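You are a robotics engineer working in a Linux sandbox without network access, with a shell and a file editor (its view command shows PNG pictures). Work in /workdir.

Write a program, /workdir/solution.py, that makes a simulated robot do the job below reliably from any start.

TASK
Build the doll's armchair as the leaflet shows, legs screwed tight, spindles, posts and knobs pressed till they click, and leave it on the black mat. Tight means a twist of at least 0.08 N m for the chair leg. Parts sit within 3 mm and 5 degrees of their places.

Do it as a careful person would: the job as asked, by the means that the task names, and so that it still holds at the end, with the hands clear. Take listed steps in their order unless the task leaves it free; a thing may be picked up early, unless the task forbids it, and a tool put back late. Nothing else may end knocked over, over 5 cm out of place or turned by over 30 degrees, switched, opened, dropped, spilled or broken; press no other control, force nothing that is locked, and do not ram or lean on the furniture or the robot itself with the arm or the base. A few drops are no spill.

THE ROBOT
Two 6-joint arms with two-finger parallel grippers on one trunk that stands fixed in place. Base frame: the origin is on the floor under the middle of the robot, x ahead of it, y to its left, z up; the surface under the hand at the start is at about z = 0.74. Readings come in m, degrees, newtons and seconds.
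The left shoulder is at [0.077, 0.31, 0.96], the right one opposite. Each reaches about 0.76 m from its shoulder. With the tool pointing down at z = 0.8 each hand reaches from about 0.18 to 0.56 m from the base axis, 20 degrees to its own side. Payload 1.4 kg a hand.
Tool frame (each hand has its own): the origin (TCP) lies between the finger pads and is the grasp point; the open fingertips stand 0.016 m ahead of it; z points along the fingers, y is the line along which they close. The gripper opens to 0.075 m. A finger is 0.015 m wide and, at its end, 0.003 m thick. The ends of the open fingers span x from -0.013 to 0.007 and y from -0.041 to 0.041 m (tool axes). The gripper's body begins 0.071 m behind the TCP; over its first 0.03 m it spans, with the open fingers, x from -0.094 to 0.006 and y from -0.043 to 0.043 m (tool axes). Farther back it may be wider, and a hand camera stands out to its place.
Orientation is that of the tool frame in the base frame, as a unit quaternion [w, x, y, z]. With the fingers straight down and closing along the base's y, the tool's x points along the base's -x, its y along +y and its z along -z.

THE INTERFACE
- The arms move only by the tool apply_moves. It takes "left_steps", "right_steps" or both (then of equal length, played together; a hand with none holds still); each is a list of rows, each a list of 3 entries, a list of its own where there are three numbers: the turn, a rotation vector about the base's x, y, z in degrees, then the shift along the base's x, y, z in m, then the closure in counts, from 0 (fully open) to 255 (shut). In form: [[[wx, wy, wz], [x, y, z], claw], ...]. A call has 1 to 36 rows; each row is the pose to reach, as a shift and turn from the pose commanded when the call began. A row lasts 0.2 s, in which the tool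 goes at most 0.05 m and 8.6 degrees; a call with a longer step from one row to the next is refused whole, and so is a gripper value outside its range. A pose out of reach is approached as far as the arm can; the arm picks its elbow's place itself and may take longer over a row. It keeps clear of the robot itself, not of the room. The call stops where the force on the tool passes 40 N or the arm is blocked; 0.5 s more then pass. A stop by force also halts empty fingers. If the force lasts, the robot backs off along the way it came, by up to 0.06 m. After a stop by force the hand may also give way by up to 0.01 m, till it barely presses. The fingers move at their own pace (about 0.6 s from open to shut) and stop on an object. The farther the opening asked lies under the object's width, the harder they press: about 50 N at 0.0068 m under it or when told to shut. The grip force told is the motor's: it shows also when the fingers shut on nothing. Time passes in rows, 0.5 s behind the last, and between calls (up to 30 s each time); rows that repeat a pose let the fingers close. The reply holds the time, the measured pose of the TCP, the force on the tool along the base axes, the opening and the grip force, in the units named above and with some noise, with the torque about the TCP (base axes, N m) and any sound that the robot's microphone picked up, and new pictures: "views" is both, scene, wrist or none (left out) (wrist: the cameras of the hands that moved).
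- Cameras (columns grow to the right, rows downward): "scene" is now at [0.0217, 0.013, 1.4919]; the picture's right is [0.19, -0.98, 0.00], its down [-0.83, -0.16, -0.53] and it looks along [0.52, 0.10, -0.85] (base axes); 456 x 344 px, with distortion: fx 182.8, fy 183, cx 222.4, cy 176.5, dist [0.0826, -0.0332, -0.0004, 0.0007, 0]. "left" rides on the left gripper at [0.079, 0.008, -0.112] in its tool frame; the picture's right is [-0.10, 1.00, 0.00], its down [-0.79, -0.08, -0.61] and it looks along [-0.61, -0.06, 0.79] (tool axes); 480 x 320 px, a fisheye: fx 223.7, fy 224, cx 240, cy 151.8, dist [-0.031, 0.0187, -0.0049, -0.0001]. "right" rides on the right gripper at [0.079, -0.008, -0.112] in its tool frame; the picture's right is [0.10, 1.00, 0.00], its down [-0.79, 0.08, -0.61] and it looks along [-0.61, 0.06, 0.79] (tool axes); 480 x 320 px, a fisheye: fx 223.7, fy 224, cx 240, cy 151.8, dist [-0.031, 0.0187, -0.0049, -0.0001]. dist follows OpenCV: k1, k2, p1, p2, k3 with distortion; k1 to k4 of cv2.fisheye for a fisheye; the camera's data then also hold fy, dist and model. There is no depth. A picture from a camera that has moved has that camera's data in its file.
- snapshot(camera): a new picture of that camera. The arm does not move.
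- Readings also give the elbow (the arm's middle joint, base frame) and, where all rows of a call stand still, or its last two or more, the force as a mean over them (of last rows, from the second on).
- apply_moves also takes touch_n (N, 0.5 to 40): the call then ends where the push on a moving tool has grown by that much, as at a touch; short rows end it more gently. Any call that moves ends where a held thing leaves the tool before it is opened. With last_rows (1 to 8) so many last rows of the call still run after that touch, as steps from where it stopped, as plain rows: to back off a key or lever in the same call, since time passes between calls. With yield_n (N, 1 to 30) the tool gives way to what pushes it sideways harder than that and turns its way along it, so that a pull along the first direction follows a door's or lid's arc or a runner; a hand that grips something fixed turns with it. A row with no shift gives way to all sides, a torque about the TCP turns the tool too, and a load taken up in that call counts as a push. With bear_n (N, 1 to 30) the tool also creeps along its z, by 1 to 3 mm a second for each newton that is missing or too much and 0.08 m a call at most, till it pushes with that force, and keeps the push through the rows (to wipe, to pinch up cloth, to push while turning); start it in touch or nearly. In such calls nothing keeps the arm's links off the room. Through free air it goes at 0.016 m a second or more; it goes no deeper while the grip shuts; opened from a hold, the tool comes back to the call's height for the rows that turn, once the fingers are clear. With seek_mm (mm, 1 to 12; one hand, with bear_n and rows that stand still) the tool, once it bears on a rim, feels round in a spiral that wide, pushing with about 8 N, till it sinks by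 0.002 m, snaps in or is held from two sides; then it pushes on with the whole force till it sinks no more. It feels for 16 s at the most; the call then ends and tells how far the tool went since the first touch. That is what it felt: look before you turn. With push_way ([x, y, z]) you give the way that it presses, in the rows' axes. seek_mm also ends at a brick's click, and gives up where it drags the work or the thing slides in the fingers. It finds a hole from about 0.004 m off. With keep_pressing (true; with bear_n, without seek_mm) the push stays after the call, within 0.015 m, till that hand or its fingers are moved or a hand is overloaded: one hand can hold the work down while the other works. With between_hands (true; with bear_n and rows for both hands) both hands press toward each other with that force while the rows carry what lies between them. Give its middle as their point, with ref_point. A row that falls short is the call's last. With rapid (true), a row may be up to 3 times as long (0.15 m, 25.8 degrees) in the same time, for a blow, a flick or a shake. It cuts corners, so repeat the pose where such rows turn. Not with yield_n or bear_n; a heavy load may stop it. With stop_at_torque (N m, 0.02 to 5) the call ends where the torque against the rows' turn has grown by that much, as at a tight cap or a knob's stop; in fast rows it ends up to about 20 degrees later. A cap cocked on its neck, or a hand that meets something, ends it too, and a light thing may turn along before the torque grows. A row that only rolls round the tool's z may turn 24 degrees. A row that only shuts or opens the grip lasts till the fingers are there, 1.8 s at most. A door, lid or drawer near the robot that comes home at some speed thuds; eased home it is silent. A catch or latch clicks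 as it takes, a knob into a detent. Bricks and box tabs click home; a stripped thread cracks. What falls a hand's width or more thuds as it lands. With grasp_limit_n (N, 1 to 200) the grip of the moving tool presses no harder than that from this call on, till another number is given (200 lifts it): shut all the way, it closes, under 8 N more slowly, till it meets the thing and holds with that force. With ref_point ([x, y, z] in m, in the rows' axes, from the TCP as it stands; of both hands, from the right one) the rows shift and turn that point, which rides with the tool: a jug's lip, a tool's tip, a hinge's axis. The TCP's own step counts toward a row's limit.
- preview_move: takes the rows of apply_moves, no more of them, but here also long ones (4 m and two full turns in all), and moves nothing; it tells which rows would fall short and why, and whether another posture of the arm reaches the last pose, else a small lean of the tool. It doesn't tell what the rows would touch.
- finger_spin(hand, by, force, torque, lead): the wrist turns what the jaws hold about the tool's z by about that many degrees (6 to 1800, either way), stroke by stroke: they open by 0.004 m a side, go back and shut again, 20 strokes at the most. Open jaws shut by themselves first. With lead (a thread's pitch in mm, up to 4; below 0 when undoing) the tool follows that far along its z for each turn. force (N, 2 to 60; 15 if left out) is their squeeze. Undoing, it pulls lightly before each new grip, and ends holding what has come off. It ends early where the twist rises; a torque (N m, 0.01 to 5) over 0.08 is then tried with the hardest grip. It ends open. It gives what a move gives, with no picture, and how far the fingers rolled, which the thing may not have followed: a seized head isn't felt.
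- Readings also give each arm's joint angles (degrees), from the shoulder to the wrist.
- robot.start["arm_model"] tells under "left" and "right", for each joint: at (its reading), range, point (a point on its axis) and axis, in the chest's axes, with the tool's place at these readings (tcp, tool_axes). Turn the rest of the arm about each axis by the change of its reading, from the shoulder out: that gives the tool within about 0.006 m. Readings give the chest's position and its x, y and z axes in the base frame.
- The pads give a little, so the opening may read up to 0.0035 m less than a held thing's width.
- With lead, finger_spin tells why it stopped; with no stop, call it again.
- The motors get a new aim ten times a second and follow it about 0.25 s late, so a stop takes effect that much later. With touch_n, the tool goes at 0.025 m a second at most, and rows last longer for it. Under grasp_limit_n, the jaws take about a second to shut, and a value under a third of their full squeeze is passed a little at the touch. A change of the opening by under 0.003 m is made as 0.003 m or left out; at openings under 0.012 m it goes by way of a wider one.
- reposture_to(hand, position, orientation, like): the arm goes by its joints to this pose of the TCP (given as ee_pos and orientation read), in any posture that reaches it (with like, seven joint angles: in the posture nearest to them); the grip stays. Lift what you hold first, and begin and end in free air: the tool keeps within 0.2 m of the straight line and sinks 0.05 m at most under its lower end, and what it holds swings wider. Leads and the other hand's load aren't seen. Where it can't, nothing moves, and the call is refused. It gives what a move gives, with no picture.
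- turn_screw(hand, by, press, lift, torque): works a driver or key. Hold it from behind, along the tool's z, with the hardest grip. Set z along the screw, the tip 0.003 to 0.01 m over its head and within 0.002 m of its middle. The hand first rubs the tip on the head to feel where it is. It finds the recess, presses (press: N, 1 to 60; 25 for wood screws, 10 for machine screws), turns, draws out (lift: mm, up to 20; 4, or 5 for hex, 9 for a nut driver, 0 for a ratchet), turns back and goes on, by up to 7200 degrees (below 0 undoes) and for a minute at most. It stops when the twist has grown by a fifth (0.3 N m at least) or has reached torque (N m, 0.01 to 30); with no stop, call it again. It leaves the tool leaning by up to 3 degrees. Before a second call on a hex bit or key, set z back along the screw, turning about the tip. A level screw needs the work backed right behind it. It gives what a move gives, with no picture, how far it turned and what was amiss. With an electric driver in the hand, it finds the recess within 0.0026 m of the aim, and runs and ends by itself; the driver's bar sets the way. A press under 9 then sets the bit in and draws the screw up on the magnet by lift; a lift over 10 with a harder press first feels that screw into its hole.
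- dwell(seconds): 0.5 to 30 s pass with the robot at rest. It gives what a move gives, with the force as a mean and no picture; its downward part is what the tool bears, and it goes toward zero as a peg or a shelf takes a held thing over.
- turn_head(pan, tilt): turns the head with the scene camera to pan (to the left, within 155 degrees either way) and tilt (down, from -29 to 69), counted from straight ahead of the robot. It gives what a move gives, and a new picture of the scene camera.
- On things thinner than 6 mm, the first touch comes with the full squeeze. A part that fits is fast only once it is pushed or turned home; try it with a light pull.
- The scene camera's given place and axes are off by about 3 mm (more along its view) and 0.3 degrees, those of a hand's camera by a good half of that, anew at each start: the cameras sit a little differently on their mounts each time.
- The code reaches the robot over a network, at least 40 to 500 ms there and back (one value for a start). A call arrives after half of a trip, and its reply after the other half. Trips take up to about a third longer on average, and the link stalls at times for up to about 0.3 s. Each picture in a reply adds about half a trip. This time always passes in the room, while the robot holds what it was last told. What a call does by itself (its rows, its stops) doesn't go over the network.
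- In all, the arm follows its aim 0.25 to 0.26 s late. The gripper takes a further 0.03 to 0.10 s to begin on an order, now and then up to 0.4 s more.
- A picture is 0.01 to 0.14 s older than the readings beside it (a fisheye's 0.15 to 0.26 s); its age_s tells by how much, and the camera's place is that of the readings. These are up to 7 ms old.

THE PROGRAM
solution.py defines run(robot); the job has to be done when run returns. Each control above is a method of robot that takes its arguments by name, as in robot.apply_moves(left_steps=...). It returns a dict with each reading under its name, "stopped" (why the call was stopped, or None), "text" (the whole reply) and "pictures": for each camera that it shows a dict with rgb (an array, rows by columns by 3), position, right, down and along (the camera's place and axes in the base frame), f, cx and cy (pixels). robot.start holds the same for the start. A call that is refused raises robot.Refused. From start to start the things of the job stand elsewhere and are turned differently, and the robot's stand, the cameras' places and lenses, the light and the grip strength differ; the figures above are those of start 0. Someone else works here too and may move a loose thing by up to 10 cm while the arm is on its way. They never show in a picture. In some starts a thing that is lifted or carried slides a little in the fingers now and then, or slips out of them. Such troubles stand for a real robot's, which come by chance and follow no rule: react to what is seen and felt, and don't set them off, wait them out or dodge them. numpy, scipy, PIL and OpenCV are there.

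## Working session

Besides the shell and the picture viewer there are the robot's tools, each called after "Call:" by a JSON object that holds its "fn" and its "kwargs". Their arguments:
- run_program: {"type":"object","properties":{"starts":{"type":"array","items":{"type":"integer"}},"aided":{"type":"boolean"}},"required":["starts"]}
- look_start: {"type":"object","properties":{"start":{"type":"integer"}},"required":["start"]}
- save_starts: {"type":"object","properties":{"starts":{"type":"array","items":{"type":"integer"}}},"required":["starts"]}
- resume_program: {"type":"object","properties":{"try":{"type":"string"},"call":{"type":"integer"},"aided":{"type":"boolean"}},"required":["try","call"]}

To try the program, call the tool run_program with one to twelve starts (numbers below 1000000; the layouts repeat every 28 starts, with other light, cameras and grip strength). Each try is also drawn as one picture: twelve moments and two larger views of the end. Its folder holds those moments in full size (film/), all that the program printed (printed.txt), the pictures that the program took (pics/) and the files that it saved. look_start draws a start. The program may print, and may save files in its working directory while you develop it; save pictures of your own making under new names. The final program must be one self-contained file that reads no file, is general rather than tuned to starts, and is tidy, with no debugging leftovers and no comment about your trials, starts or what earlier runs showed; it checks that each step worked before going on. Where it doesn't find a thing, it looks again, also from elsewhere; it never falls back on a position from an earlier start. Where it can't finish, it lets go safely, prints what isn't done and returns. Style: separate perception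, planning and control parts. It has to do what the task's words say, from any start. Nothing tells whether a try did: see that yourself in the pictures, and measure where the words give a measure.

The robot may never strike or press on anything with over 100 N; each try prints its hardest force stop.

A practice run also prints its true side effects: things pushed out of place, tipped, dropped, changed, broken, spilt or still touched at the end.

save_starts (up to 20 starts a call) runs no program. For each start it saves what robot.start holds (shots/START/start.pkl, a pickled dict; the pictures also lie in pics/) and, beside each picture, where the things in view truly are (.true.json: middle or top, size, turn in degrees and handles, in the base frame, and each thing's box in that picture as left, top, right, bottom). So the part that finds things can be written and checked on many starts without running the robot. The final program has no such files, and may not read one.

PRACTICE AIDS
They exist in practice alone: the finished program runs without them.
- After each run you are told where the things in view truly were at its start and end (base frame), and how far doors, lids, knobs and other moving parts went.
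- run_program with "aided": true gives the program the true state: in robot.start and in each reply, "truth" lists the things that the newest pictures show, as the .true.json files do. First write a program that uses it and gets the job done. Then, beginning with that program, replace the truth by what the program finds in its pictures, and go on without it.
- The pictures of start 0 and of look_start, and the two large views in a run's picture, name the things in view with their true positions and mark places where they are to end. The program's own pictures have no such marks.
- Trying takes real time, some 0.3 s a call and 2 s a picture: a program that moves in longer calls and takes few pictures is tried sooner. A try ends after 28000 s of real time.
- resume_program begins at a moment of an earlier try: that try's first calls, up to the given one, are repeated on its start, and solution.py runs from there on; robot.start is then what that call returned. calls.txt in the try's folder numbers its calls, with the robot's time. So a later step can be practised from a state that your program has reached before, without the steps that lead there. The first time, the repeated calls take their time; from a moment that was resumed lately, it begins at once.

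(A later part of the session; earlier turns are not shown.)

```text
[748 1982s w2749] ## undone ['2 x knob']
[748 1982s w2749] ## END cpu 185

start 19: the program ran to its end; ended at 2195 s after 824 calls; force stops 1, the hardest at 41 N; side effects: none; picture: runs/014_start19/film.png
truly, at the start (base frame, m): black mat top [0.33, 0.088, 0.742], turned -90.0 degrees; chair seat middle [0.334, 0.08, 0.757], turned 97.0 degrees; chair arm middle [0.307, 0.327, 0.747], turned 35.0 degrees; chair arm middle [0.427, 0.527, 0.747], turned -38.0 degrees; crest rail middle [0.599, -0.297, 0.753], turned 146.0 degrees; chair leg middle [0.44, 0.427, 0.796], turned 90.0 degrees; chair leg middle [0.44, 0.371, 0.796], turned 90.0 degrees; chair leg middle [0.44, 0.315, 0.796], turned 90.0 degrees; chair leg middle [0.44, 0.259, 0.796], turned 90.0 degrees; dark back spindle middle [0.33, -0.102, 0.826], turned -90.0 degrees; dark back spindle middle [0.33, -0.147, 0.826], turned -90.0 degrees; dark back spindle middle [0.33, -0.193, 0.826], turned -90.0 degrees; tall back post middle [0.44, -0.196, 0.84], turned -90.0 degrees; tall back post middle [0.44, -0.245, 0.84], turned -90.0 degrees; short arm post middle [0.44, -0.1, 0.789], turned -90.0 degrees; short arm post middle [0.44, -0.148, 0.789], turned -90.0 degrees
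truly, at the end (base frame, m): chair seat middle [0.341, 0.065, 0.846], turned -164.0 degrees; chair arm middle [0.271, 0.439, 0.747], turned 11.0 degrees; chair arm middle [0.382, 0.508, 0.747], turned -31.0 degrees; crest rail middle [0.356, 0.014, 1.007], turned -164.0 degrees; chair leg middle [0.265, 0.101, 0.792], turned -119.0 degrees; chair leg middle [0.296, -0.009, 0.792], turned 151.0 degrees; dark back spindle middle [0.384, 0.022, 0.926], turned -105.0 degrees; dark back spindle middle [0.356, 0.014, 0.926], turned -74.0 degrees; dark back spindle middle [0.327, 0.006, 0.926], turned -106.0 degrees; tall back post middle [0.417, 0.031, 0.94], turned -15.0 degrees; tall back post middle [0.294, -0.003, 0.94], turned -74.0 degrees; short arm post middle [0.394, 0.116, 0.889], turned -89.0 degrees; short arm post middle [0.27, 0.081, 0.889], turned -90.0 degrees; acorn knob middle [0.294, -0.003, 1.034], turned -172.0 degrees; acorn knob middle [0.417, 0.031, 1.034], turned -95.0 degrees; red finial middle [0.27, 0.695, 0.751], turned -90.0 degrees
68. -44.] lag [-0.3 -0.3  0.2  0.5  1.1 -0.5] F [ 0.2 -1.7  1.7] M [ 0.    0.05 -0.08] w 17.9 miss [-1.4 -1.2 -4.6] [ 0.6  0.6 -0.6]
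[812 2154s w3118]   rel knob pins [[-1.5, -1.2, 2.3]] tilt [ 0.6  0.6 -0.6] F [ 0.2 -1.7  1.7] click False
[812 2154s w3118] ##   scrubbed knob pins [[-1.5, -1.2, 2.3]] tilt [ 0.6  0.6 -0.6] F [ 0.2 -1.7  1.7] click False
[812 2154s w3118] ##  engaged 12.0 knob pins [[-1.5, -1.2, 2.3]] tilt [ 0.6  0.6 -0.6] F [ 0.2 -1.7  1.7] click False
[813 2157s w3126] apply_moves stops so far: 2, the hardest at 41 N
[813 2157s w3126] left [ 0.2832 -0.0089  1.0331] q [-75.  -1. 118.  17.  69. -44.] lag [ 0.2  0.5  0.6  0.5  0.3 -0.6] F [-1.6 -1.2  1.8] M [-0.01  0.02  0.02] w 17.9 miss [ 0.8 -1.6  3.1] [-0.8 -0.3  0.1]
[813 2157s w3126]   rel knob pins [[0.8, -1.7, 2.1]] tilt [-0.8 -0.3  0.1] F [-1.6 -1.2  1.8] click False
[814 2159s w3132] apply_moves stops so far: 2, the hardest at 41 N
[814 2159s w3132] ##   push 4.0 knob pins [[1.1, -1.8, 1.1]] tilt [-1.  -0.5  0.2] F [0.3 1.9 5.2] click False 
[815 2161s w3140] apply_moves stops so far: 2, the hardest at 41 N
[815 2161s w3140] ##   push 8.0 knob pins [[1.1, -1.6, 0.0]] tilt [-0.9 -0.5  0.2] F [-0.8 -1.1 10. ] click False 
[816 2162s w3146] apply_moves stops so far: 2, the hardest at 41 N
[816 2162s w3146] ##   push 12.0 knob pins [[1.0, -1.7, -0.8]] tilt [-0.8 -0.4  0.1] F [-1.4 -0.5 12.3] click False 
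[817 2164s w3152] apply_moves heard: snap | stops so far: 2, the hardest at 41 N
[817 2164s w3152] ##   push 16.0 knob pins [[0.6, -1.0, -2.5]] tilt [-0.5 -0.1  0.1] F [-0.5 -0.2 15.1] click True 
[818 2166s w3158] apply_moves stops so far: 2, the hardest at 41 N
[818 2166s w3158] ##   push None knob pins [[1.4, -0.7, -0.7]] tilt [-0.8 -0.6  0.5] F [1.  2.4 0.9] click True 
[819 2168s w3163] apply_moves stops so far: 2, the hardest at 41 N
[820 2175s w3171] apply_moves stops so far: 2, the hardest at 41 N
[820 2175s w3171] left [ 0.2341 -0.009   1.0395] q [-84.   3. 108.  53.  75. -74.] lag [-0.6  0.6 -0.9  1.6  0.2 -0.8] F [ 2.8  2.8 -1.2] M [ 0.02  0.07 -0.04] w 29.8 miss [ 1.5 -0.5 -2. ] [ 0.1 -0.3  0.1]
[820 2175s w3171] CHECKPOINT ## mounted knob
[821 2176s w3173] apply_moves stops so far: 2, the hardest at 41 N
[822 2188s w3191] apply_moves stops so far: 2, the hardest at 41 N
[823 2189s w3193] apply_moves stops so far: 2, the hardest at 41 N
[824 2195s w3199] apply_moves stops so far: 2, the hardest at 41 N
[824 2195s w3199] ## undone ['2 x arm']
[824 2195s w3199] ## END cpu 236

start 23: the program ran to its end; ended at 1903 s after 871 calls; force stops 0; side effects: none; picture: runs/014_start23/film.png
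truly, at the start (base frame, m): black mat top [0.43, 0.138, 0.742], turned -90.0 degrees; chair seat middle [0.44, 0.149, 0.757], turned 89.0 degrees; chair arm middle [0.415, 0.352, 0.747], turned 57.0 degrees; chair arm middle [0.274, 0.21, 0.748], turned 112.0 degrees; crest rail middle [0.346, -0.171, 0.753], turned 64.0 degrees; chair leg middle [0.54, 0.477, 0.796], turned 90.0 degrees; chair leg middle [0.54, 0.421, 0.796], turned 90.0 degrees; chair leg middle [0.54, 0.365, 0.796], turned 90.0 degrees; chair leg middle [0.54, 0.309, 0.796], turned 90.0 degrees; dark back spindle middle [0.43, -0.052, 0.826], turned -90.0 degrees; dark back spindle middle [0.43, -0.097, 0.826], turned -90.0 degrees; dark back spindle middle [0.43, -0.143, 0.826], turned -90.0 degrees; tall back post middle [0.54, -0.146, 0.84], turned -90.0 degrees; tall back post middle [0.54, -0.195, 0.84], turned -90.0 degrees; short arm post middle [0.54, -0.05, 0.789], turned -90.0 degrees; short arm post middle [0.54, -0.098, 0.789], turned -90.0 degrees
truly, at the end (base frame, m): chair seat middle [0.423, 0.123, 0.846], turned -136.0 degrees; chair arm middle [0.38, 0.075, 0.922], turned -136.0 degrees; chair arm middle [0.472, 0.163, 0.922], turned -136.0 degrees; crest rail middle [0.459, 0.084, 1.007], turned -136.0 degrees; chair leg middle [0.338, 0.118, 0.792], turned -91.0 degrees; chair leg middle [0.417, 0.036, 0.792], turned 164.0 degrees; chair leg middle [0.51, 0.124, 0.792], turned -163.0 degrees; dark back spindle middle [0.481, 0.105, 0.926], turned -47.0 degrees; dark back spindle middle [0.459, 0.084, 0.926], turned -49.0 degrees; dark back spindle middle [0.438, 0.064, 0.926], turned -77.0 degrees; tall back post middle [0.506, 0.128, 0.94], turned -90.0 degrees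; tall back post middle [0.413, 0.04, 0.94], turned -61.0 degrees; short arm post middle [0.445, 0.192, 0.889], turned -46.0 degrees; short arm post middle [0.352, 0.104, 0.889], turned -61.0 degrees; acorn knob middle [0.25, -0.173, 0.748], turned 51.0 degrees; acorn knob middle [0.58, 0.369, 0.749], turned -165.0 degrees
.   0.1] | knob 0.44 r[ 0.61 -0.01 -0.  ] t[0.2 0.  0.1]
[853 1846s w3016] look 0.95/476 | l  r[-0.1  -0.1  -0.01] t[-1.1 -0.   0.1]
Trouble: the knob is not where it should be
[853 1846s w3016] ## TROUBLE the knob is not where it should be look < take < take_as_planned < pick_up < bring < mount < persist
[854 1847s w3017] apply_moves stops so far: 1
[855 1848s w3018] apply_moves stops so far: 1
[856 1851s w3020] apply_moves stops so far: 1
[856 1851s w3020] left [0.5599 0.3684 0.8298] q [ 7. 55. 58. 53. -2. 11.] lag [ 0.5 -0.4 -0.3  0.6 -0.9  1.1] F [-2.2  0.  -2.6] M [ 0.   -0.03  0.02] w 39.2 miss [-3.6 -1.4 -6. ] [-0.1  0.8  0. ]
[857 1854s w3023] apply_moves stops so far: 1
[858 1855s w3024] apply_moves stops so far: 1
[859 1855s w3026] look 0.92/482 | l  r[-0.1  -0.11  0.11] t[-0.8  0.1  0.6]
[859 1855s w3027] identify 0.73 knob loose [0.584 0.37  0.749] x-167 z[-0.98 -0.22  0.  ]
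[859 1855s w3027] ##  inspect [0.585 0.37  0.749] True knob loose [0.584 0.37  0.749] x-167 z[-0.98 -0.22  0.  ]
[860 1881s w3103] apply_moves stops so far: 1
[861 1882s w3105] apply_moves stops so far: 1
[862 1882s w3107] look 0.93/464 | l  r[0.01 0.16 0.04] t[ 0.2  0.5 -0.3] | knob 0.55 r[ 0.06  0.   -0.  ] t[-0.  -0.1 -0.5]
[863 1884s w3109] apply_moves stops so far: 1
[863 1884s w3109] left [0.5726 0.3694 0.785 ] q [ 7. 62. 55. 49. -2. 11.] lag [ 0.1  1.9 -1.5 -0.6 -0.9  0.3] F [-5.9 -1.2  0.9] M [-0.01  0.05 -0.02] w 39.2 miss [-3.3 -0.8 -2.1] [0.  0.6 0.3]
[864 1884s w3111] look 0.93/492 | l  r[-0.19 -0.07 -0.01] t[-0.7 -0.1  0.1] | knob 0.42 r[-0.03 -0.   -0.  ] t[-0.  -0.1 -0.5]
[864 1884s w3111] look 0.94/492 | l  r[-0.19 -0.07 -0.01] t[-0.7 -0.1  0.1] | knob 0.43 r[-1.08 -0.   -0.  ] t[ 0.  -0.3 -0.5]
[864 1884s w3111] look 0.95/472 | l  r[-0.19 -0.07 -0.01] t[-0.7 -0.1  0.1]
Trouble: the knob is not where it should be
[864 1884s w3112] ## SKIPPED the knob is not where it should be
[865 1886s w3113] apply_moves stops so far: 1
[866 1888s w3117] apply_moves stops so far: 1
[866 1888s w3117] left [0.5555 0.3679 0.8297] q [ 7. 55. 58. 54. -2. 11.] lag [ 0.5 -0.1 -0.8  0.6 -0.9  1.1] F [-0.2 -0.8 -2.3] M [-0.03 -0.07  0.03] w 39.2 miss [-4.9 -1.3 -5.8] [-0.   1.   0.1]
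[867 1893s w3124] apply_moves stops so far: 1
[868 1894s w3125] apply_moves stops so far: 1
[869 1901s w3133] apply_moves stops so far: 1
[870 1902s w3134] apply_moves stops so far: 1
[871 1903s w3135] apply_moves stops so far: 1
[871 1903s w3135] ## undone ['2 x knob']
[871 1903s w3135] ## END cpu 308

start 8: the program ran to its end; ended at 2134 s after 898 calls; force stops 0; side effects: none; picture: runs/014_start8/film.png
truly, at the start (base frame, m): black mat top [0.38, 0.088, 0.742], turned -90.0 degrees; chair seat middle [0.4, 0.086, 0.757], turned 82.0 degrees; chair arm middle [0.21, 0.152, 0.747], turned 177.0 degrees; chair arm middle [0.386, 0.411, 0.747], turned -175.0 degrees; crest rail middle [0.365, -0.293, 0.753], turned -12.0 degrees; chair leg middle [0.49, 0.427, 0.796], turned 90.0 degrees; chair leg middle [0.49, 0.371, 0.796], turned 90.0 degrees; chair leg middle [0.49, 0.315, 0.796], turned 90.0 degrees; chair leg middle [0.49, 0.259, 0.796], turned 90.0 degrees; dark back spindle middle [0.38, -0.101, 0.826], turned -90.0 degrees; dark back spindle middle [0.38, -0.147, 0.826], turned -90.0 degrees; dark back spindle middle [0.38, -0.193, 0.826], turned -90.0 degrees; tall back post middle [0.49, -0.196, 0.84], turned -90.0 degrees; tall back post middle [0.49, -0.244, 0.84], turned -90.0 degrees; short arm post middle [0.49, -0.1, 0.789], turned -90.0 degrees; short arm post middle [0.49, -0.148, 0.789], turned -90.0 degrees
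truly, at the end (base frame, m): chair seat middle [0.382, 0.075, 0.846], turned -166.0 degrees; chair arm middle [0.445, 0.086, 0.922], turned -166.0 degrees; chair arm middle [0.321, 0.055, 0.922], turned -166.0 degrees; crest rail middle [0.395, 0.024, 1.007], turned 14.0 degrees; chair leg middle [0.307, 0.113, 0.792], turned -152.0 degrees; chair leg middle [0.335, 0.002, 0.792], turned 149.0 degrees; dark back spindle middle [0.424, 0.031, 0.926], turned -61.0 degrees; dark back spindle middle [0.395, 0.024, 0.926], turned -74.0 degrees; dark back spindle middle [0.366, 0.016, 0.926], turned -90.0 degrees; tall back post middle [0.457, 0.039, 0.94], turned -31.0 degrees; tall back post middle [0.333, 0.008, 0.94], turned -90.0 degrees; short arm post middle [0.436, 0.125, 0.889], turned -61.0 degrees; short arm post middle [0.312, 0.094, 0.889], turned -61.0 degrees; acorn knob middle [0.457, 0.037, 1.038], turned -107.0 degrees; red finial middle [0.32, 0.695, 0.751], turned -90.0 degrees; turned pillar middle [0.465, 0.71, 0.827], turned -90.0 degrees
 3.2 -1.1  1.6] [-0.2 -0.7 -0. ]
[867 2055s w3072] ##  put down knob loose [0.362 0.244 0.749] x0 z[1. 0. 0.]
[869 2059s w3082] look 0.93/393 | l  r[-0.02 -0.08 -0.03] t[-0.6 -0.9 -0. ]
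[869 2059s w3084] identify 0.76 knob loose [0.361 0.246 0.749] x26 z[0.9  0.43 0.  ]
[869 2059s w3084] ##  inspect [0.362 0.244 0.749] True knob loose [0.361 0.246 0.749] x26 z[0.9  0.43 0.  ]
[872 2068s w3095] look 0.82/208 | l  r[-0.14 -0.03 -0.15] t[ 0.4  0.1 -0.4] | knob 0.35 r[ 0.05 -0.    0.  ] t[ 0.   0.6 -0.7]
[872 2068s w3095] look 0.85/208 | l  r[-0.13 -0.03 -0.15] t[ 0.4  0.1 -0.4] | knob 0.48 r[13.85  0.03 -0.  ] t[-0.2  2.1 -0.8]
[873 2071s w3100] left [0.3545 0.2446 0.7863] q [ -8.  32. 112.  39.   1. -21.] lag [-0.4  1.   0.4 -1.  -0.5  0.5] F [0.6 0.2 0.6] M [0.03 0.07 0.04] w 35.9 miss [-2.2  0.6 -0.6] [0.2 0.5 0.3]
[874 2071s w3102] look 0.89/246 | l  r[ 0.14  0.08 -0.01] t[-0.  -0.1  0.3] | knob 0.58 r[ 3. -0.  0.] t[-0.   0.7  0.5]
[875 2074s w3105] left [0.353  0.2442 0.758 ] q [ -8.  35. 114.  33.   1. -19.] lag [-0.4  1.6 -0.5 -0.4 -0.4  0.3] F [-1.6  0.7  2.1] M [ 0.04 -0.01  0.05] w 35.9 miss [-4.2 -0.2 -0.1] [-0.1  0.2  0.1]
[878 2078s w3111]   settle False [-1.2  0.1 -1.2]
[879 2079s w3113] ##  took left  knob held [0.361 0.245 0.75 ] x-161 z[ 0.99  0.15 -0.  ] lean 0 w 18.9
[880 2082s w3118] left [0.357  0.2451 0.7917] q [ -8.  31. 112.  39.   1. -18.] lag [ 0.1 -0.4 -1.2  0.7  0.5  0.2] F [-2.5  0.1 -1.9] M [-0.02  0.    0.02] w 18.9 miss [ 0.8  0.6 -0.9] [-0.1 -0.3  0.2]
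[885 2100s w3158] look 0.72/519 0.85/242 | l  r[ 0.05 -0.48  0.37] t[-2.  -0.7 -0.7] | r  r[-0.17 -0.07 -0.07] t[-1.  -0.2  0.4] | knob 0.74 r[17.59 19.34  0.34] t[-3.8  2.4  1. ] | seat 0.76 r[-0.13  0.06  0.11] t[ 0.3 -0.4 -0. ]
[887 2110s w3176] left [0.452  0.0393 1.0344] q [-25.  19. 141. -87. -16. -27.] lag [-0.   0.9  0.3 -0.1  0.2 -0.5] F [-0.1  1.3  2. ] M [ 0.05  0.03 -0.03] w 18.9 miss [-0.5 -2.7 -8.3] [ 0.6  1.7 -0.1]
Trouble: a straight move is out of the left hand's reach
[887 2110s w3176] ## TROUBLE a straight move is out of the left hand's reach glide < glide < insert < mount < persist
Trouble: a straight move is out of the left hand's reach
[889 2113s w3184] ## TROUBLE a straight move is out of the left hand's reach glide < glide < insert < mount < persist
Trouble: a straight move is out of the left hand's reach
[891 2115s w3191] ## SKIPPED a straight move is out of the left hand's reach
[898 2134s w3215] ## undone ['2 x knob']
[898 2134s w3215] ## END cpu 256

start 25: the program ran to its end; ended at 363 s after 172 calls; force stops 0; side effects: none; picture: runs/014_start25/film.png
truly, at the start (base frame, m): black mat top [0.33, 0.138, 0.742], turned -90.0 degrees; chair seat middle [0.311, 0.142, 0.757], turned 83.0 degrees; chair arm middle [0.318, 0.426, 0.747], turned -56.0 degrees; chair arm middle [0.57, 0.482, 0.747], turned -21.0 degrees; crest rail middle [0.291, -0.262, 0.753], turned -22.0 degrees; chair leg middle [0.44, 0.477, 0.796], turned 90.0 degrees; chair leg middle [0.44, 0.421, 0.796], turned 90.0 degrees; chair leg middle [0.44, 0.365, 0.796], turned 90.0 degrees; chair leg middle [0.44, 0.309, 0.796], turned 90.0 degrees; dark back spindle middle [0.33, -0.052, 0.826], turned -90.0 degrees; dark back spindle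 middle [0.33, -0.097, 0.826], turned -90.0 degrees; dark back spindle middle [0.33, -0.143, 0.826], turned -90.0 degrees; tall back post middle [0.44, -0.146, 0.84], turned -90.0 degrees; tall back post middle [0.44, -0.195, 0.84], turned -90.0 degrees; short arm post middle [0.44, -0.05, 0.789], turned -90.0 degrees; short arm post middle [0.44, -0.098, 0.789], turned -90.0 degrees
truly, at the end (base frame, m): black mat top [0.33, 0.138, 0.742], turned -90.0 degrees; chair seat middle [0.311, 0.142, 0.757], turned 83.0 degrees; chair arm middle [0.318, 0.426, 0.747], turned -56.0 degrees; chair arm middle [0.57, 0.482, 0.747], turned -21.0 degrees; crest rail middle [0.291, -0.262, 0.753], turned -22.0 degrees; chair leg middle [0.44, 0.477, 0.796], turned 90.0 degrees; chair leg middle [0.44, 0.421, 0.796], turned 90.0 degrees; chair leg middle [0.44, 0.365, 0.796], turned 90.0 degrees; chair leg middle [0.44, 0.308, 0.796], turned 92.0 degrees; dark back spindle middle [0.33, -0.052, 0.826], turned -90.0 degrees; dark back spindle middle [0.33, -0.097, 0.826], turned -90.0 degrees; dark back spindle middle [0.33, -0.143, 0.826], turned -90.0 degrees; tall back post middle [0.44, -0.146, 0.84], turned -90.0 degrees; tall back post middle [0.44, -0.195, 0.84], turned -90.0 degrees; short arm post middle [0.44, -0.05, 0.789], turned -90.0 degrees; short arm post middle [0.44, -0.098, 0.789], turned -90.0 degrees
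43 312s w537] left [0.4399 0.3029 0.8397] q [  1.  25. 106.  38. -14.  59.] lag [-0.1  5.2  3.3 -6.3  1.6  0.9] F [-0.2  0.5  2. ] M [-0.02  0.03 -0.05] w 41.0 miss [ 0.9 -5.7 33.5] [-1.5 -0.9  0.5]
[146 315s w540]   settle False [-0.9 -2.3 28.7]
Trouble: the leg is not where it should be
[147 316s w541] ## TROUBLE the leg is not where it should be check_grip < take < take_as_planned < pick_up < bring < mount < persist
[151 323s w545] left [0.4356 0.3139 0.9199] q [  3.  18.  97.  54. -14.  61.] lag [ 0.8  1.6  4.7 -5.5 -0.   2.2] F [-0.2 -1.2 -2.3] M [ 0.03 -0.05  0.04] w 35.8 miss [ 5.3 -4.3 34.3] [-0.8 -1.3  0.9]
[154 327s w549] look 0.91/364 | l  r[0.07 0.18 0.02] t[ 0.9 -0.4 -0.3] | leg 0.81 r[ 0.2  -0.39 -0.  ] t[ 0.4 -0.1 -0.2]
[158 334s w557] look 0.80/496 | l  r[-0.03 -0.14  0.13] t[ 0.  -0.2 -0.3] | leg 0.86 r[0.05 0.16 0.  ] t[-0.1  0.   0.1]
[159 337s w559] left [0.4351 0.3091 0.8678] q [  2.  21. 104.  43. -15.  60.] lag [-0.2  4.8  3.9 -6.6  1.7  1. ] F [-2.2 -0.4  0.6] M [-0.06  0.    0.02] w 41.8 miss [ 0.2 -5.8 33.8] [-1.6 -0.9  0.4]
[160 337s w560] look 0.83/500 | l  r[-0.06 -0.02 -0.06] t[0.2 0.4 0.3] | leg 0.79 r[-0.13  0.04  0.  ] t[-0.4 -0.1  0.1]
[161 341s w562] left [0.4391 0.3021 0.8399] q [  1.  24. 106.  37. -14.  59.] lag [ 0.2  5.3  3.3 -6.4  1.1  1.1] F [0.  0.9 2.2] M [-0.08  0.04 -0.04] w 41.8 miss [ 0.5 -6.7 33.6] [-1.  -0.8  0.4]
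[164 344s w564]   settle False [14.7  1.4 28.7]
Trouble: the leg is not where it should be
[165 345s w566] ## FAILED Traceback (most recent call last):
  File "solution.py", line 2801, in run
    body(job)
    ~~~~^^^^^
  File "solution.py", line 2822, in body
    job.mount_all(LEG_SEATINGS)
    ~~~~~~~~~~~~~^^^^^^^^^^^^^^
  File "solution.py", line 2613, in mount_all
    self.persist(self.mount, max(places, key=lambda seating: length(origin(self.chair.T @ seating.pose) - foot)))
    ~~~~~~~~~~~~^^^^^^^^^^^^^^^^^^^^^^^^^^^^^^^^^^^^^^^^^^^^^^^^^^^^^^^^^^^^^^^^^^^^^^^^^^^^^^^^^^^^^^^^^^^^^^^^^
  File "solution.py", line 2531, in persist
    raise Stuck(str(trouble))
<run_path>.Stuck: the leg is not where it should be

[168 350s w571] left [0.4601 0.2965 0.9209] q [ -0.  20.  94.  51. -14.  58.] lag [ 0.1  0.9  5.4 -5.8  0.6  1.1] F [ 0.   0.3 -2.3] M [-0.04 -0.05  0.  ] w 34.3 miss [ 7.4 -5.  34.3] [-0.6 -1.1  0.5]
[172 363s w578] ## undone ['4 x leg', '3 x spindle', '2 x tall post', '2 x short post', '2 x arm', '1 x crest', '2 x knob', 'standing the chair on the mat']
[172 363s w578] ## END cpu 77

start 0: the program ran to its end; ended at 2207 s after 940 calls; force stops 0; side effects: none; picture: runs/014_start0/film.png
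truly, at the start (base frame, m): black mat top [0.43, -0.012, 0.742], turned -90.0 degrees; chair seat middle [0.429, -0.013, 0.757], turned 90.0 degrees; chair arm middle [0.588, -0.006, 0.747], turned 4.0 degrees; chair arm middle [0.378, 0.165, 0.747], turned -130.0 degrees; crest rail middle [0.247, -0.083, 0.753], turned -99.0 degrees; chair leg middle [0.54, 0.327, 0.796], turned 90.0 degrees; chair leg middle [0.54, 0.271, 0.796], turned 90.0 degrees; chair leg middle [0.54, 0.215, 0.796], turned 90.0 degrees; chair leg middle [0.54, 0.159, 0.796], turned 90.0 degrees; dark back spindle middle [0.43, -0.202, 0.826], turned -90.0 degrees; dark back spindle middle [0.43, -0.247, 0.826], turned -90.0 degrees; dark back spindle middle [0.43, -0.293, 0.826], turned -90.0 degrees; tall back post middle [0.54, -0.296, 0.84], turned -90.0 degrees; tall back post middle [0.54, -0.345, 0.84], turned -90.0 degrees; short arm post middle [0.54, -0.2, 0.789], turned -90.0 degrees; short arm post middle [0.54, -0.248, 0.789], turned -90.0 degrees
truly, at the end (base frame, m): chair seat middle [0.398, 0.008, 0.846], turned -106.0 degrees; chair arm middle [0.42, 0.068, 0.922], turned -106.0 degrees; chair arm middle [0.385, -0.055, 0.922], turned -106.0 degrees; crest rail middle [0.449, -0.006, 1.007], turned -106.0 degrees; chair leg middle [0.328, -0.038, 0.792], turned -91.0 degrees; chair leg middle [0.363, 0.085, 0.792], turned -136.0 degrees; chair leg middle [0.438, -0.069, 0.792], turned -35.0 degrees; dark back spindle middle [0.458, 0.023, 0.926], turned -32.0 degrees; dark back spindle middle [0.449, -0.006, 0.926], turned -2.0 degrees; dark back spindle middle [0.441, -0.035, 0.926], turned -16.0 degrees; tall back post middle [0.467, 0.056, 0.94], turned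 29.0 degrees; tall back post middle [0.432, -0.068, 0.94], turned -31.0 degrees; short arm post middle [0.382, 0.079, 0.889], turned -31.0 degrees; short arm post middle [0.347, -0.044, 0.889], turned -31.0 degrees; acorn knob middle [0.432, -0.068, 1.034], turned -95.0 degrees; acorn knob middle [0.467, 0.056, 1.034], turned 126.0 degrees
s w3463] right [0.4613 0.0431 1.0405] q [ 37.  29.  63.  43.  18. -18.] lag [ 1.   2.1 -2.9  0.9 -1.1  1.1] F [-3.7 -4.2 -2.3] M [ 0.    0.03 -0.01] w 36.7 miss [-1.2 -2.3  2.8] [ 0.4 -0.4  0.4]
[926 2181s w3465] apply_moves stops so far: 1
[927 2182s w3466] apply_moves stops so far: 1
[928 2183s w3467] apply_moves stops so far: 1
[928 2183s w3467]   settle False [ 0.7 -0.4  0. ]
[929 2184s w3470] apply_moves stops so far: 1
[929 2184s w3470] ##  took right  knob held [0.466 0.051 1.035] x59 z[-0.   -0.02  1.  ] lean 46 w 17.9
[930 2186s w3476] apply_moves stops so far: 1
[930 2186s w3476] right [0.4624 0.046  1.0371] q [ 37.  30.  62.  43.  17. -18.] lag [ 0.9  2.2 -3.   2.8 -0.9 -0.3] F [-3.  -3.   0.2] M [ 0.11 -0.01  0.01] w 17.9 miss [0.2 0.2 3.8] [ 0.9 -0.6  0.2]
[930 2186s w3476]   rel knob pins [[0.5, -0.1, 2.9]] tilt [-0.1 -1.1  0.2] F [-3.  -3.   0.2] click False
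[931 2188s w3482] apply_moves stops so far: 1
[931 2188s w3482] ##   push 4.0 knob pins [[-0.1, -0.2, 1.7]] tilt [-0.6 -0.4  0.3] F [-0.4  0.2  3. ] click False 
[932 2189s w3488] apply_moves stops so far: 1
[932 2189s w3488] ##   push 8.0 knob pins [[-0.2, -0.4, -0.9]] tilt [-0.7 -0.3  0.2] F [-3.3 -4.4  6.9] click False 
[933 2191s w3493] apply_moves stops so far: 1
[933 2191s w3493] ##   push 12.0 knob pins [[-1.7, 0.0, -2.1]] tilt [-0.7  0.3  0.2] F [-2.7 -3.3  9.2] click False 
[934 2193s w3500] apply_moves heard: snap | stops so far: 2 | stopped in row 4 (right hand): the arm was blocked (hand on something outside); the commanded pose is now the measured one
[934 2193s w3500] ##   push 16.0 knob pins [[0.9, -0.4, 1.2]] tilt [-0.8 -0.3  0.4] F [-0.2 -1.   1.6] click True stopped in row 4 (right hand): the arm was blocked (hand on something outside); the commanded pose is now the measured one
[935 2194s w3505] apply_moves stops so far: 2
[935 2194s w3505] ##   push None knob pins [[1.0, -0.5, 1.4]] tilt [-0.8 -0.3  0.4] F [-0.4 -0.6  0.1] click True 
[936 2196s w3507] apply_moves stops so far: 2
[937 2199s w3511] apply_moves stops so far: 2
[937 2199s w3511] right [0.4413 0.0102 1.0606] q [ 35.  24.  64.  51.  17. -20.] lag [-0.3 -0.7 -1.1  0.7  0.9 -0.2] F [2.1 2.  1. ] M [ 0.   -0.04 -0.06] w 29.8 miss [ -2.   -4.1 -11.2] [-1.7  1.4 -0.3]
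[937 2199s w3511] CHECKPOINT ## mounted knob
[938 2200s w3512] apply_moves stops so far: 2
[939 2201s w3514] apply_moves stops so far: 2
[940 2206s w3519] apply_moves stops so far: 2
[940 2206s w3519] ## undone []
[940 2206s w3519] ## END cpu 289

start 7: the program ran to its end; ended at 2190 s after 877 calls; force stops 0; side effects: chair stump is still touched; picture: runs/014_start7/film.png
truly, at the start (base frame, m): black mat top [0.43, -0.012, 0.742], turned -90.0 degrees; chair seat middle [0.434, -0.001, 0.757], turned 82.0 degrees; chair arm middle [0.308, 0.267, 0.747], turned 84.0 degrees; chair arm middle [0.298, 0.419, 0.747], turned 127.0 degrees; crest rail middle [0.476, -0.278, 0.753], turned 84.0 degrees; chair leg middle [0.54, 0.327, 0.796], turned 90.0 degrees; chair leg middle [0.54, 0.271, 0.796], turned 90.0 degrees; chair leg middle [0.54, 0.215, 0.796], turned 90.0 degrees; chair leg middle [0.54, 0.159, 0.796], turned 90.0 degrees; dark back spindle middle [0.43, -0.202, 0.826], turned -90.0 degrees; dark back spindle middle [0.43, -0.247, 0.826], turned -90.0 degrees; dark back spindle middle [0.43, -0.293, 0.826], turned -90.0 degrees; tall back post middle [0.54, -0.296, 0.84], turned -90.0 degrees; tall back post middle [0.54, -0.345, 0.84], turned -90.0 degrees; short arm post middle [0.54, -0.2, 0.789], turned -90.0 degrees; short arm post middle [0.54, -0.248, 0.789], turned -90.0 degrees
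truly, at the end (base frame, m): black mat top [0.43, -0.012, 0.742], turned -90.0 degrees; chair seat middle [0.545, -0.063, 0.848], turned -93.0 degrees; chair arm middle [0.308, 0.267, 0.747], turned 84.0 degrees; chair arm middle [0.298, 0.419, 0.747], turned 127.0 degrees; crest rail middle [0.476, -0.278, 0.753], turned 84.0 degrees; chair leg middle [0.468, -0.123, 0.872], turned -100.0 degrees; chair leg middle [0.475, 0.005, 0.872], turned -118.0 degrees; chair leg middle [0.52, -0.126, 0.771], turned -55.0 degrees; chair leg middle [0.528, 0.002, 0.771], turned -33.0 degrees; short arm post middle [0.594, 0.169, 0.999], turned -47.0 degrees; short arm post middle [0.54, -0.248, 0.789], turned -90.0 degrees; leaflet middle [0.76, -0.026, 0.873], turned -96.0 degrees
meet the other arm; short by 0.022 m and 2.0 degrees) | stops so far: 1
Trouble: no free way for the left hand
[857 2039s w3258] ## TROUBLE no free way for the left hand route < travel < travel < take < take_as_planned < pick_up < bring < mount < persist
[858 2046s w3270] apply_moves stops so far: 1
[859 2047s w3272] apply_moves stops so far: 1
Trouble: no free way for the left hand
[859 2047s w3278] ## TROUBLE no free way for the left hand route < travel < travel < take < take_as_planned < pick_up < bring < mount < persist
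[860 2054s w3290] apply_moves stops so far: 1
[861 2055s w3293] apply_moves stops so far: 1
Trouble: no free way for the left hand
[861 2055s w3300] ## SKIPPED no free way for the left hand
[862 2062s w3312] apply_moves stops so far: 1
[863 2066s w3321] apply_moves stops so far: 1
Trouble: no free way for the left hand
[863 2066s w3336] ## TROUBLE no free way for the left hand route < travel < travel < take < take_as_planned < pick_up < bring < mount < persist
[864 2080s w3358] apply_moves stops so far: 1
[865 2081s w3360] apply_moves stops so far: 1
Trouble: no free way for the left hand
[865 2081s w3366] ## TROUBLE no free way for the left hand route < travel < travel < take < take_as_planned < pick_up < bring < mount < persist
[866 2087s w3377] apply_moves stops so far: 1
[867 2089s w3379] apply_moves stops so far: 1
Trouble: no free way for the left hand
[867 2089s w3385] ## SKIPPED no free way for the left hand
[868 2096s w3395] apply_moves stops so far: 1
[869 2100s w3404] apply_moves stops so far: 1
Trouble: no free way for the left hand
[869 2100s w3435] ## TROUBLE no free way for the left hand route < travel < travel < take < take_as_planned < pick_up < bring < mount < persist
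[870 2129s w3479] apply_moves stops so far: 1
[871 2130s w3481] apply_moves stops so far: 1
Trouble: no free way for the left hand
[871 2130s w3504] ## TROUBLE no free way for the left hand route < travel < travel < take < take_as_planned < pick_up < bring < mount < persist
[872 2153s w3537] apply_moves stops so far: 1
[873 2155s w3540] apply_moves stops so far: 1
Trouble: no free way for the left hand
[873 2155s w3563] ## SKIPPED no free way for the left hand
[874 2176s w3593] apply_moves stops so far: 1
[875 2179s w3600] apply_moves stops so far: 1
[876 2186s w3615] apply_moves stops so far: 1
[877 2189s w3622] apply_moves stops so far: 1
[877 2189s w3627] ## undone ['2 x short post', '2 x arm', '1 x crest', '2 x knob']
[877 2189s w3627] ## END cpu 459

start 20: the program ran to its end; ended at 1968 s after 904 calls; force stops 0; side effects: none; picture: runs/014_start20/film.png
truly, at the start (base frame, m): black mat top [0.43, -0.012, 0.742], turned -90.0 degrees; chair seat middle [0.407, 0.004, 0.757], turned 86.0 degrees; chair arm middle [0.285, 0.187, 0.747], turned -110.0 degrees; chair arm middle [0.38, 0.296, 0.747], turned -67.0 degrees; crest rail middle [0.32, -0.372, 0.753], turned -123.0 degrees; chair leg middle [0.54, 0.327, 0.796], turned 90.0 degrees; chair leg middle [0.54, 0.271, 0.796], turned 90.0 degrees; chair leg middle [0.54, 0.215, 0.796], turned 90.0 degrees; chair leg middle [0.54, 0.159, 0.796], turned 90.0 degrees; dark back spindle middle [0.43, -0.202, 0.826], turned -90.0 degrees; dark back spindle middle [0.43, -0.247, 0.826], turned -90.0 degrees; dark back spindle middle [0.43, -0.293, 0.826], turned -90.0 degrees; tall back post middle [0.54, -0.296, 0.84], turned -90.0 degrees; tall back post middle [0.54, -0.345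, 0.84], turned -90.0 degrees; short arm post middle [0.54, -0.2, 0.789], turned -90.0 degrees; short arm post middle [0.54, -0.248, 0.789], turned -90.0 degrees
truly, at the end (base frame, m): black mat top [0.43, -0.012, 0.742], turned -90.0 degrees; chair seat middle [0.431, -0.02, 0.846], turned -138.0 degrees; chair arm middle [0.482, 0.019, 0.922], turned -138.0 degrees; chair arm middle [0.387, -0.066, 0.922], turned -138.0 degrees; crest rail middle [0.467, -0.059, 1.007], turned -138.0 degrees; chair leg middle [0.347, -0.022, 0.792], turned -153.0 degrees; chair leg middle [0.442, 0.064, 0.792], turned 178.0 degrees; chair leg middle [0.423, -0.107, 0.792], turned 162.0 degrees; dark back spindle middle [0.489, -0.039, 0.926], turned -34.0 degrees; dark back spindle middle [0.467, -0.059, 0.926], turned -33.0 degrees; dark back spindle middle [0.444, -0.079, 0.926], turned -47.0 degrees; tall back post middle [0.514, -0.016, 0.94], turned -2.0 degrees; tall back post middle [0.419, -0.102, 0.94], turned -51.0 degrees; short arm post middle [0.455, 0.049, 0.889], turned -48.0 degrees; short arm post middle [0.36, -0.037, 0.889], turned -63.0 degrees; acorn knob middle [0.419, -0.102, 1.034], turned -153.0 degrees
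]
[889 1939s w3280] apply_moves stops so far: 2
[889 1939s w3280] right [ 0.4122 -0.1143  1.0363] q [ 23.  -7. 116.  15.  16. -10.] lag [ 0.7  0.5 -0.4 -1.8 -1.4  0.7] F [-3.3 -2.4 -1.5] M [-0.01  0.04  0.05] w 36.7 miss [ 0.9 -0.4 -0.2] [-0.1  0.2  0.4]
[889 1939s w3280]   settle True [ 0.9 -0.4 -0.2]
[890 1940s w3283] apply_moves stops so far: 2
[890 1940s w3283] ##  took right  knob held [ 0.417 -0.109  1.036] x42 z[0.01 0.02 1.  ] lean 59 w 17.7
[891 1942s w3290] apply_moves stops so far: 2
[891 1942s w3290] right [ 0.4128 -0.1137  1.0371] q [ 23.  -8. 118.  12.  17. -10.] lag [-0.4 -0.4  0.9 -1.7  0.2  0.6] F [3.1 2.6 2.1] M [-0.1   0.07  0.01] w 17.7 miss [ 0.3 -0.6  3.6] [-0.  -0.5  0.1]
[891 1942s w3290]   rel knob pins [[-0.0, -0.7, 2.6]] tilt [-0.3 -0.3  0.1] F [3.1 2.6 2.1] click False
[892 1944s w3295] apply_moves stops so far: 2
[892 1944s w3295] ##   push 4.0 knob pins [[-1.3, -0.5, 1.3]] tilt [-0.2 -0.4  0.2] F [2.9 3.3 4.5] click False 
[893 1945s w3299] apply_moves stops so far: 2
[893 1945s w3299] ##   push 8.0 knob pins [[-2.0, -1.1, 0.0]] tilt [-0.2 -0.4  0.1] F [0.7 2.  6.2] click False 
[894 1946s w3304] apply_moves stops so far: 2
[894 1946s w3304] ##   push 12.0 knob pins [[-2.8, -1.2, -1.0]] tilt [-0.  -0.2  0.1] F [ 1.4  2.3 10.8] click False 
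[895 1948s w3311] apply_moves heard: snap | stops so far: 3 | stopped in row 4 (right hand): the arm was blocked; the commanded pose is now the measured one
[895 1948s w3311] ##   push 16.0 knob pins [[-0.9, -1.1, 1.0]] tilt [ 0.  -0.9  0.1] F [-0.9 -0.5  0.8] click True stopped in row 4 (right hand): the arm was blocked; the commanded pose is now the measured one
[896 1950s w3315] apply_moves stops so far: 3
[896 1950s w3315] ##   push None knob pins [[-0.9, -1.0, 1.1]] tilt [ 0.  -0.9  0.1] F [-0.6 -0.4  0. ] click True 
[897 1951s w3317] apply_moves stops so far: 3
[898 1954s w3321] apply_moves stops so far: 3
[898 1954s w3321] right [ 0.3749 -0.1479  1.0544] q [ 19. -18. 121.  21.  20. -12.] lag [-0.5 -0.5 -0.1 -0.7  0.9 -0.3] F [2.1 1.3 0.7] M [ 0.04 -0.05  0.  ] w 29.6 miss [-2.9 -2.4 -6.1] [-0.7  0.9 -0.4]
[898 1954s w3321] CHECKPOINT ## mounted knob
[899 1956s w3321] apply_moves stops so far: 3
[900 1961s w3327] apply_moves stops so far: 3
[901 1962s w3329] apply_moves stops so far: 3
[902 1963s w3330] apply_moves stops so far: 3
[903 1967s w3334] apply_moves stops so far: 3
[904 1968s w3335] apply_moves stops so far: 3
[904 1968s w3335] ## undone []
[904 1968s w3335] ## END cpu 329
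```

```bash
cd /workdir; cat /tmp/all1.txt | cut -c1-200 | tail -40; wc -l src/*.py; ls runs | tail -15
```

```text
   356 src/a_geometry.py
   128 src/b1_models.py
    76 src/b2_kinematics.py
   305 src/c_vision.py
   353 src/d_world.py
   139 src/e_planning.py
   439 src/f_grasping.py
   194 src/g_control.py
   142 src/h1_skills.py
   162 src/h2_finding.py
   211 src/h3_fitting.py
   176 src/i_job.py
  2681 total
013_start5
013_start7
013_start8
014_start0
014_start10
014_start12
014_start18
014_start19
014_start20
014_start23
014_start25
014_start3
014_start7
014_start8
014_start9
```

```bash
cd /workdir; cat src/i_job.py
```

```text
# ======================================================================================
# The job.
# ======================================================================================

ATTEMPTS = 6


class Job:
    def __init__(self, rig):
        self.rig, self.world, self.chair = rig, rig.world, rig.world.chair
        self.finder, self.fitter = Finder(rig), Fitter(rig)

    def persist(self, step, *arguments):
        """Do a step. After any trouble, sort things out and go on with it."""
        trouble = None
        for _ in range(ATTEMPTS):
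            try:
                if trouble:
                    self.recover(trouble)
                return step(*arguments)
            except (Stuck, np.linalg.LinAlgError) as error:
                print("Trouble:", error)
                trouble = error
        raise Stuck(str(trouble))

    def recover(self, trouble):
        """Get the empty hands clear, and find again what has gone astray."""
        lost = [trouble.part] if isinstance(trouble, Lost) else []
        for hand in self.world.hands:
            self.rig.exert(hand)
            if hand.held is self.chair or hand.held and hand.width < EMPTY_WIDTH:
                lost.append(hand.held)
                self.let_go(hand)
            elif not hand.held and self.rig.servos[hand].claw == claw_for(0):
                self.rig.set_opening(hand, max(hand.width + 2 * FINGER_GAP, 0.03))
        if self.chair in lost:
            self.finder.spot_chair()
        for hand in self.world.hands:
            if not hand.held and Space(self.world, hand).clearance(hand.q[None])[0] < ROUTE_MARGIN:
                self.fitter.withdraw(hand)
        for part in dict.fromkeys(lost):
            self.finder.find_again(part)

    def let_go(self, hand):
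        """Open a hand where what it holds cannot fall: on the chair, on the mat, or where it was taken from."""
        part = hand.held
        if any(part is self.world.occupant(seating) for seating in LEG_SEATINGS + sum(UPPER_SEATINGS, [])):
            self.fitter.release(part, RELEASE_GAP, self.chair)
        elif hand.width < EMPTY_WIDTH:
            self.fitter.release(part, 2 * FINGER_GAP)
        elif part is self.chair:
            landed = hovering(self.world, pose(rotation=part.T[:3, :3]), carry(part.T, CHAIR_MIDDLE))
            with contextlib.suppress(Stuck):
                self.fitter.glide(hand, landed @ inverse(part.local), step=0.004, free=False)
            self.fitter.release(part, 2 * FINGER_GAP)
        else:
            self.fitter.put_down(part, part.taken_from)

    def site(self, seating):
        return Site(self.chair.T @ seating.pose, seating.mouths[0] + 0.02, RELEASE_GAP)

    def choose(self, name):
        """The part of a kind to take next."""
        spares = [part for part in self.world.parts if part.name == name and part.state != "mounted"]
        return min(spares, key=lambda part: (("held", "loose", "racked", "unseen").index(part.state),
                                             abs(part.position[1] - self.chair.position[1])))

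    def set_down(self, part, place):
        self.fitter.put_down(part, place)
        self.finder.find_again(part)

    def bring(self, part, seating):
        """Get a part into a hand that can fit it, by way of the bench if that needs a new grip."""
        if part.state == "unseen":
            self.finder.find(part)
        for _ in range(8):
            move = plan_carry(self.world, part, self.site(seating))
            if part.state != "held":
                self.fitter.pick_up(part, move)
            elif move.last:
                return move
            else:
                self.set_down(part, move.target.pose)
        raise Stuck(f"no good grip on the {part.name}")

    def mount(self, seating):
        """Fit a part to a place on the chair. If one is on its way there already, go on with that."""
        part = self.world.occupant(seating)
        if part is None:
            part = self.choose(seating.name)
            self.fitter.present(part, self.bring(part, seating), seating)
        elif part.state == "mounted" and part.name != "leg" and not part.done:
            self.fitter.take_as_planned(part, plan_carry(self.world, part, self.site(seating)))
        if part.state == "held":
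            self.fitter.insert(part, seating)
        if part.name == "leg" and not part.done:
            self.fitter.screw(part, seating)

    def open_places(self, seatings):
        return [seating for seating in seatings if not getattr(self.world.occupant(seating), "done", False)]

    def mount_all(self, seatings):
        """Fill some places of one kind, working towards the side that the parts come from."""
        while places := self.open_places(seatings):
            foot = self.world.hand_for(places[0].name).linkage.foot
            self.persist(self.mount, max(places, key=lambda seating: length(origin(self.chair.T @ seating.pose) - foot)))

    def clear_ground(self):
        """Move the loose parts that the chair would hem in."""
        for part in sorted(self.world.parts[1:], key=lambda part: part.state != "held"):
            if part.state == "loose" and (move := plan_clearing(self.world, part)):
                self.fitter.pick_up(part, move)
            if part.state == "held":
                move = plan_clearing(self.world, part)
                self.set_down(part, move.target.pose if move else part.taken_from)

    def turn_upright(self):
        for _ in range(4):
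            if self.chair.T[2, 2] > 0.9:
                return
            goals = stances(self.world)
            if self.chair.T[2, 2] < -0.9:
                self.fitter.lay_down(plan_laying(self.world, goals))
            elif turnover := plan_standing(self.world, landings(self.world, goals, lying_side(self.chair))):
                self.fitter.stand_up(turnover)
            else:
                break
        raise Stuck("the chair cannot be stood up")

    def get_ready(self):
        self.finder.survey()
        self.persist(self.finder.find_again, self.chair)
        self.persist(self.finder.find_loose_parts)

    def assemble(self):
        self.persist(self.clear_ground)
        self.mount_all(LEG_SEATINGS)
        self.persist(self.finder.find_loose_parts, True)
        self.persist(self.clear_ground)
        self.persist(self.turn_upright)
        for seatings in UPPER_SEATINGS:
            self.mount_all(seatings)

    def clear_away(self):
        """Let go of everything and park the hands."""
        for hand in self.world.hands:
            with contextlib.suppress(Stuck):
                self.rig.exert(hand)
                if hand.held:
                    self.let_go(hand)
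            with contextlib.suppress(Stuck):
                if self.rig.servos[hand].claw == claw_for(0) and not hand.held:
                    self.rig.set_opening(hand, hand.width + 2 * FINGER_GAP)
                if Space(self.world, hand).clearance(hand.q[None])[0] < ROUTE_MARGIN:
                    self.fitter.withdraw(hand)
                self.fitter.park(hand)

    def left_undone(self):
        undone = [f"{len(places)} x {places[0].name}" for seatings in [LEG_SEATINGS] + UPPER_SEATINGS
                  if (places := self.open_places(seatings))]
        return undone + ["standing the chair on the mat"] * (not self.world.stands_on_mat())


def run(robot):
    job = Job(Rig(robot, World(robot.start)))
    try:
        job.get_ready()
        job.assemble()
    except Stuck as trouble:
        print("Giving up:", trouble)
    finally:
        job.clear_away()
    undone = job.left_undone()
    print("Not done: " + ", ".join(undone) if undone else "The chair is built and stands on the mat.")
```

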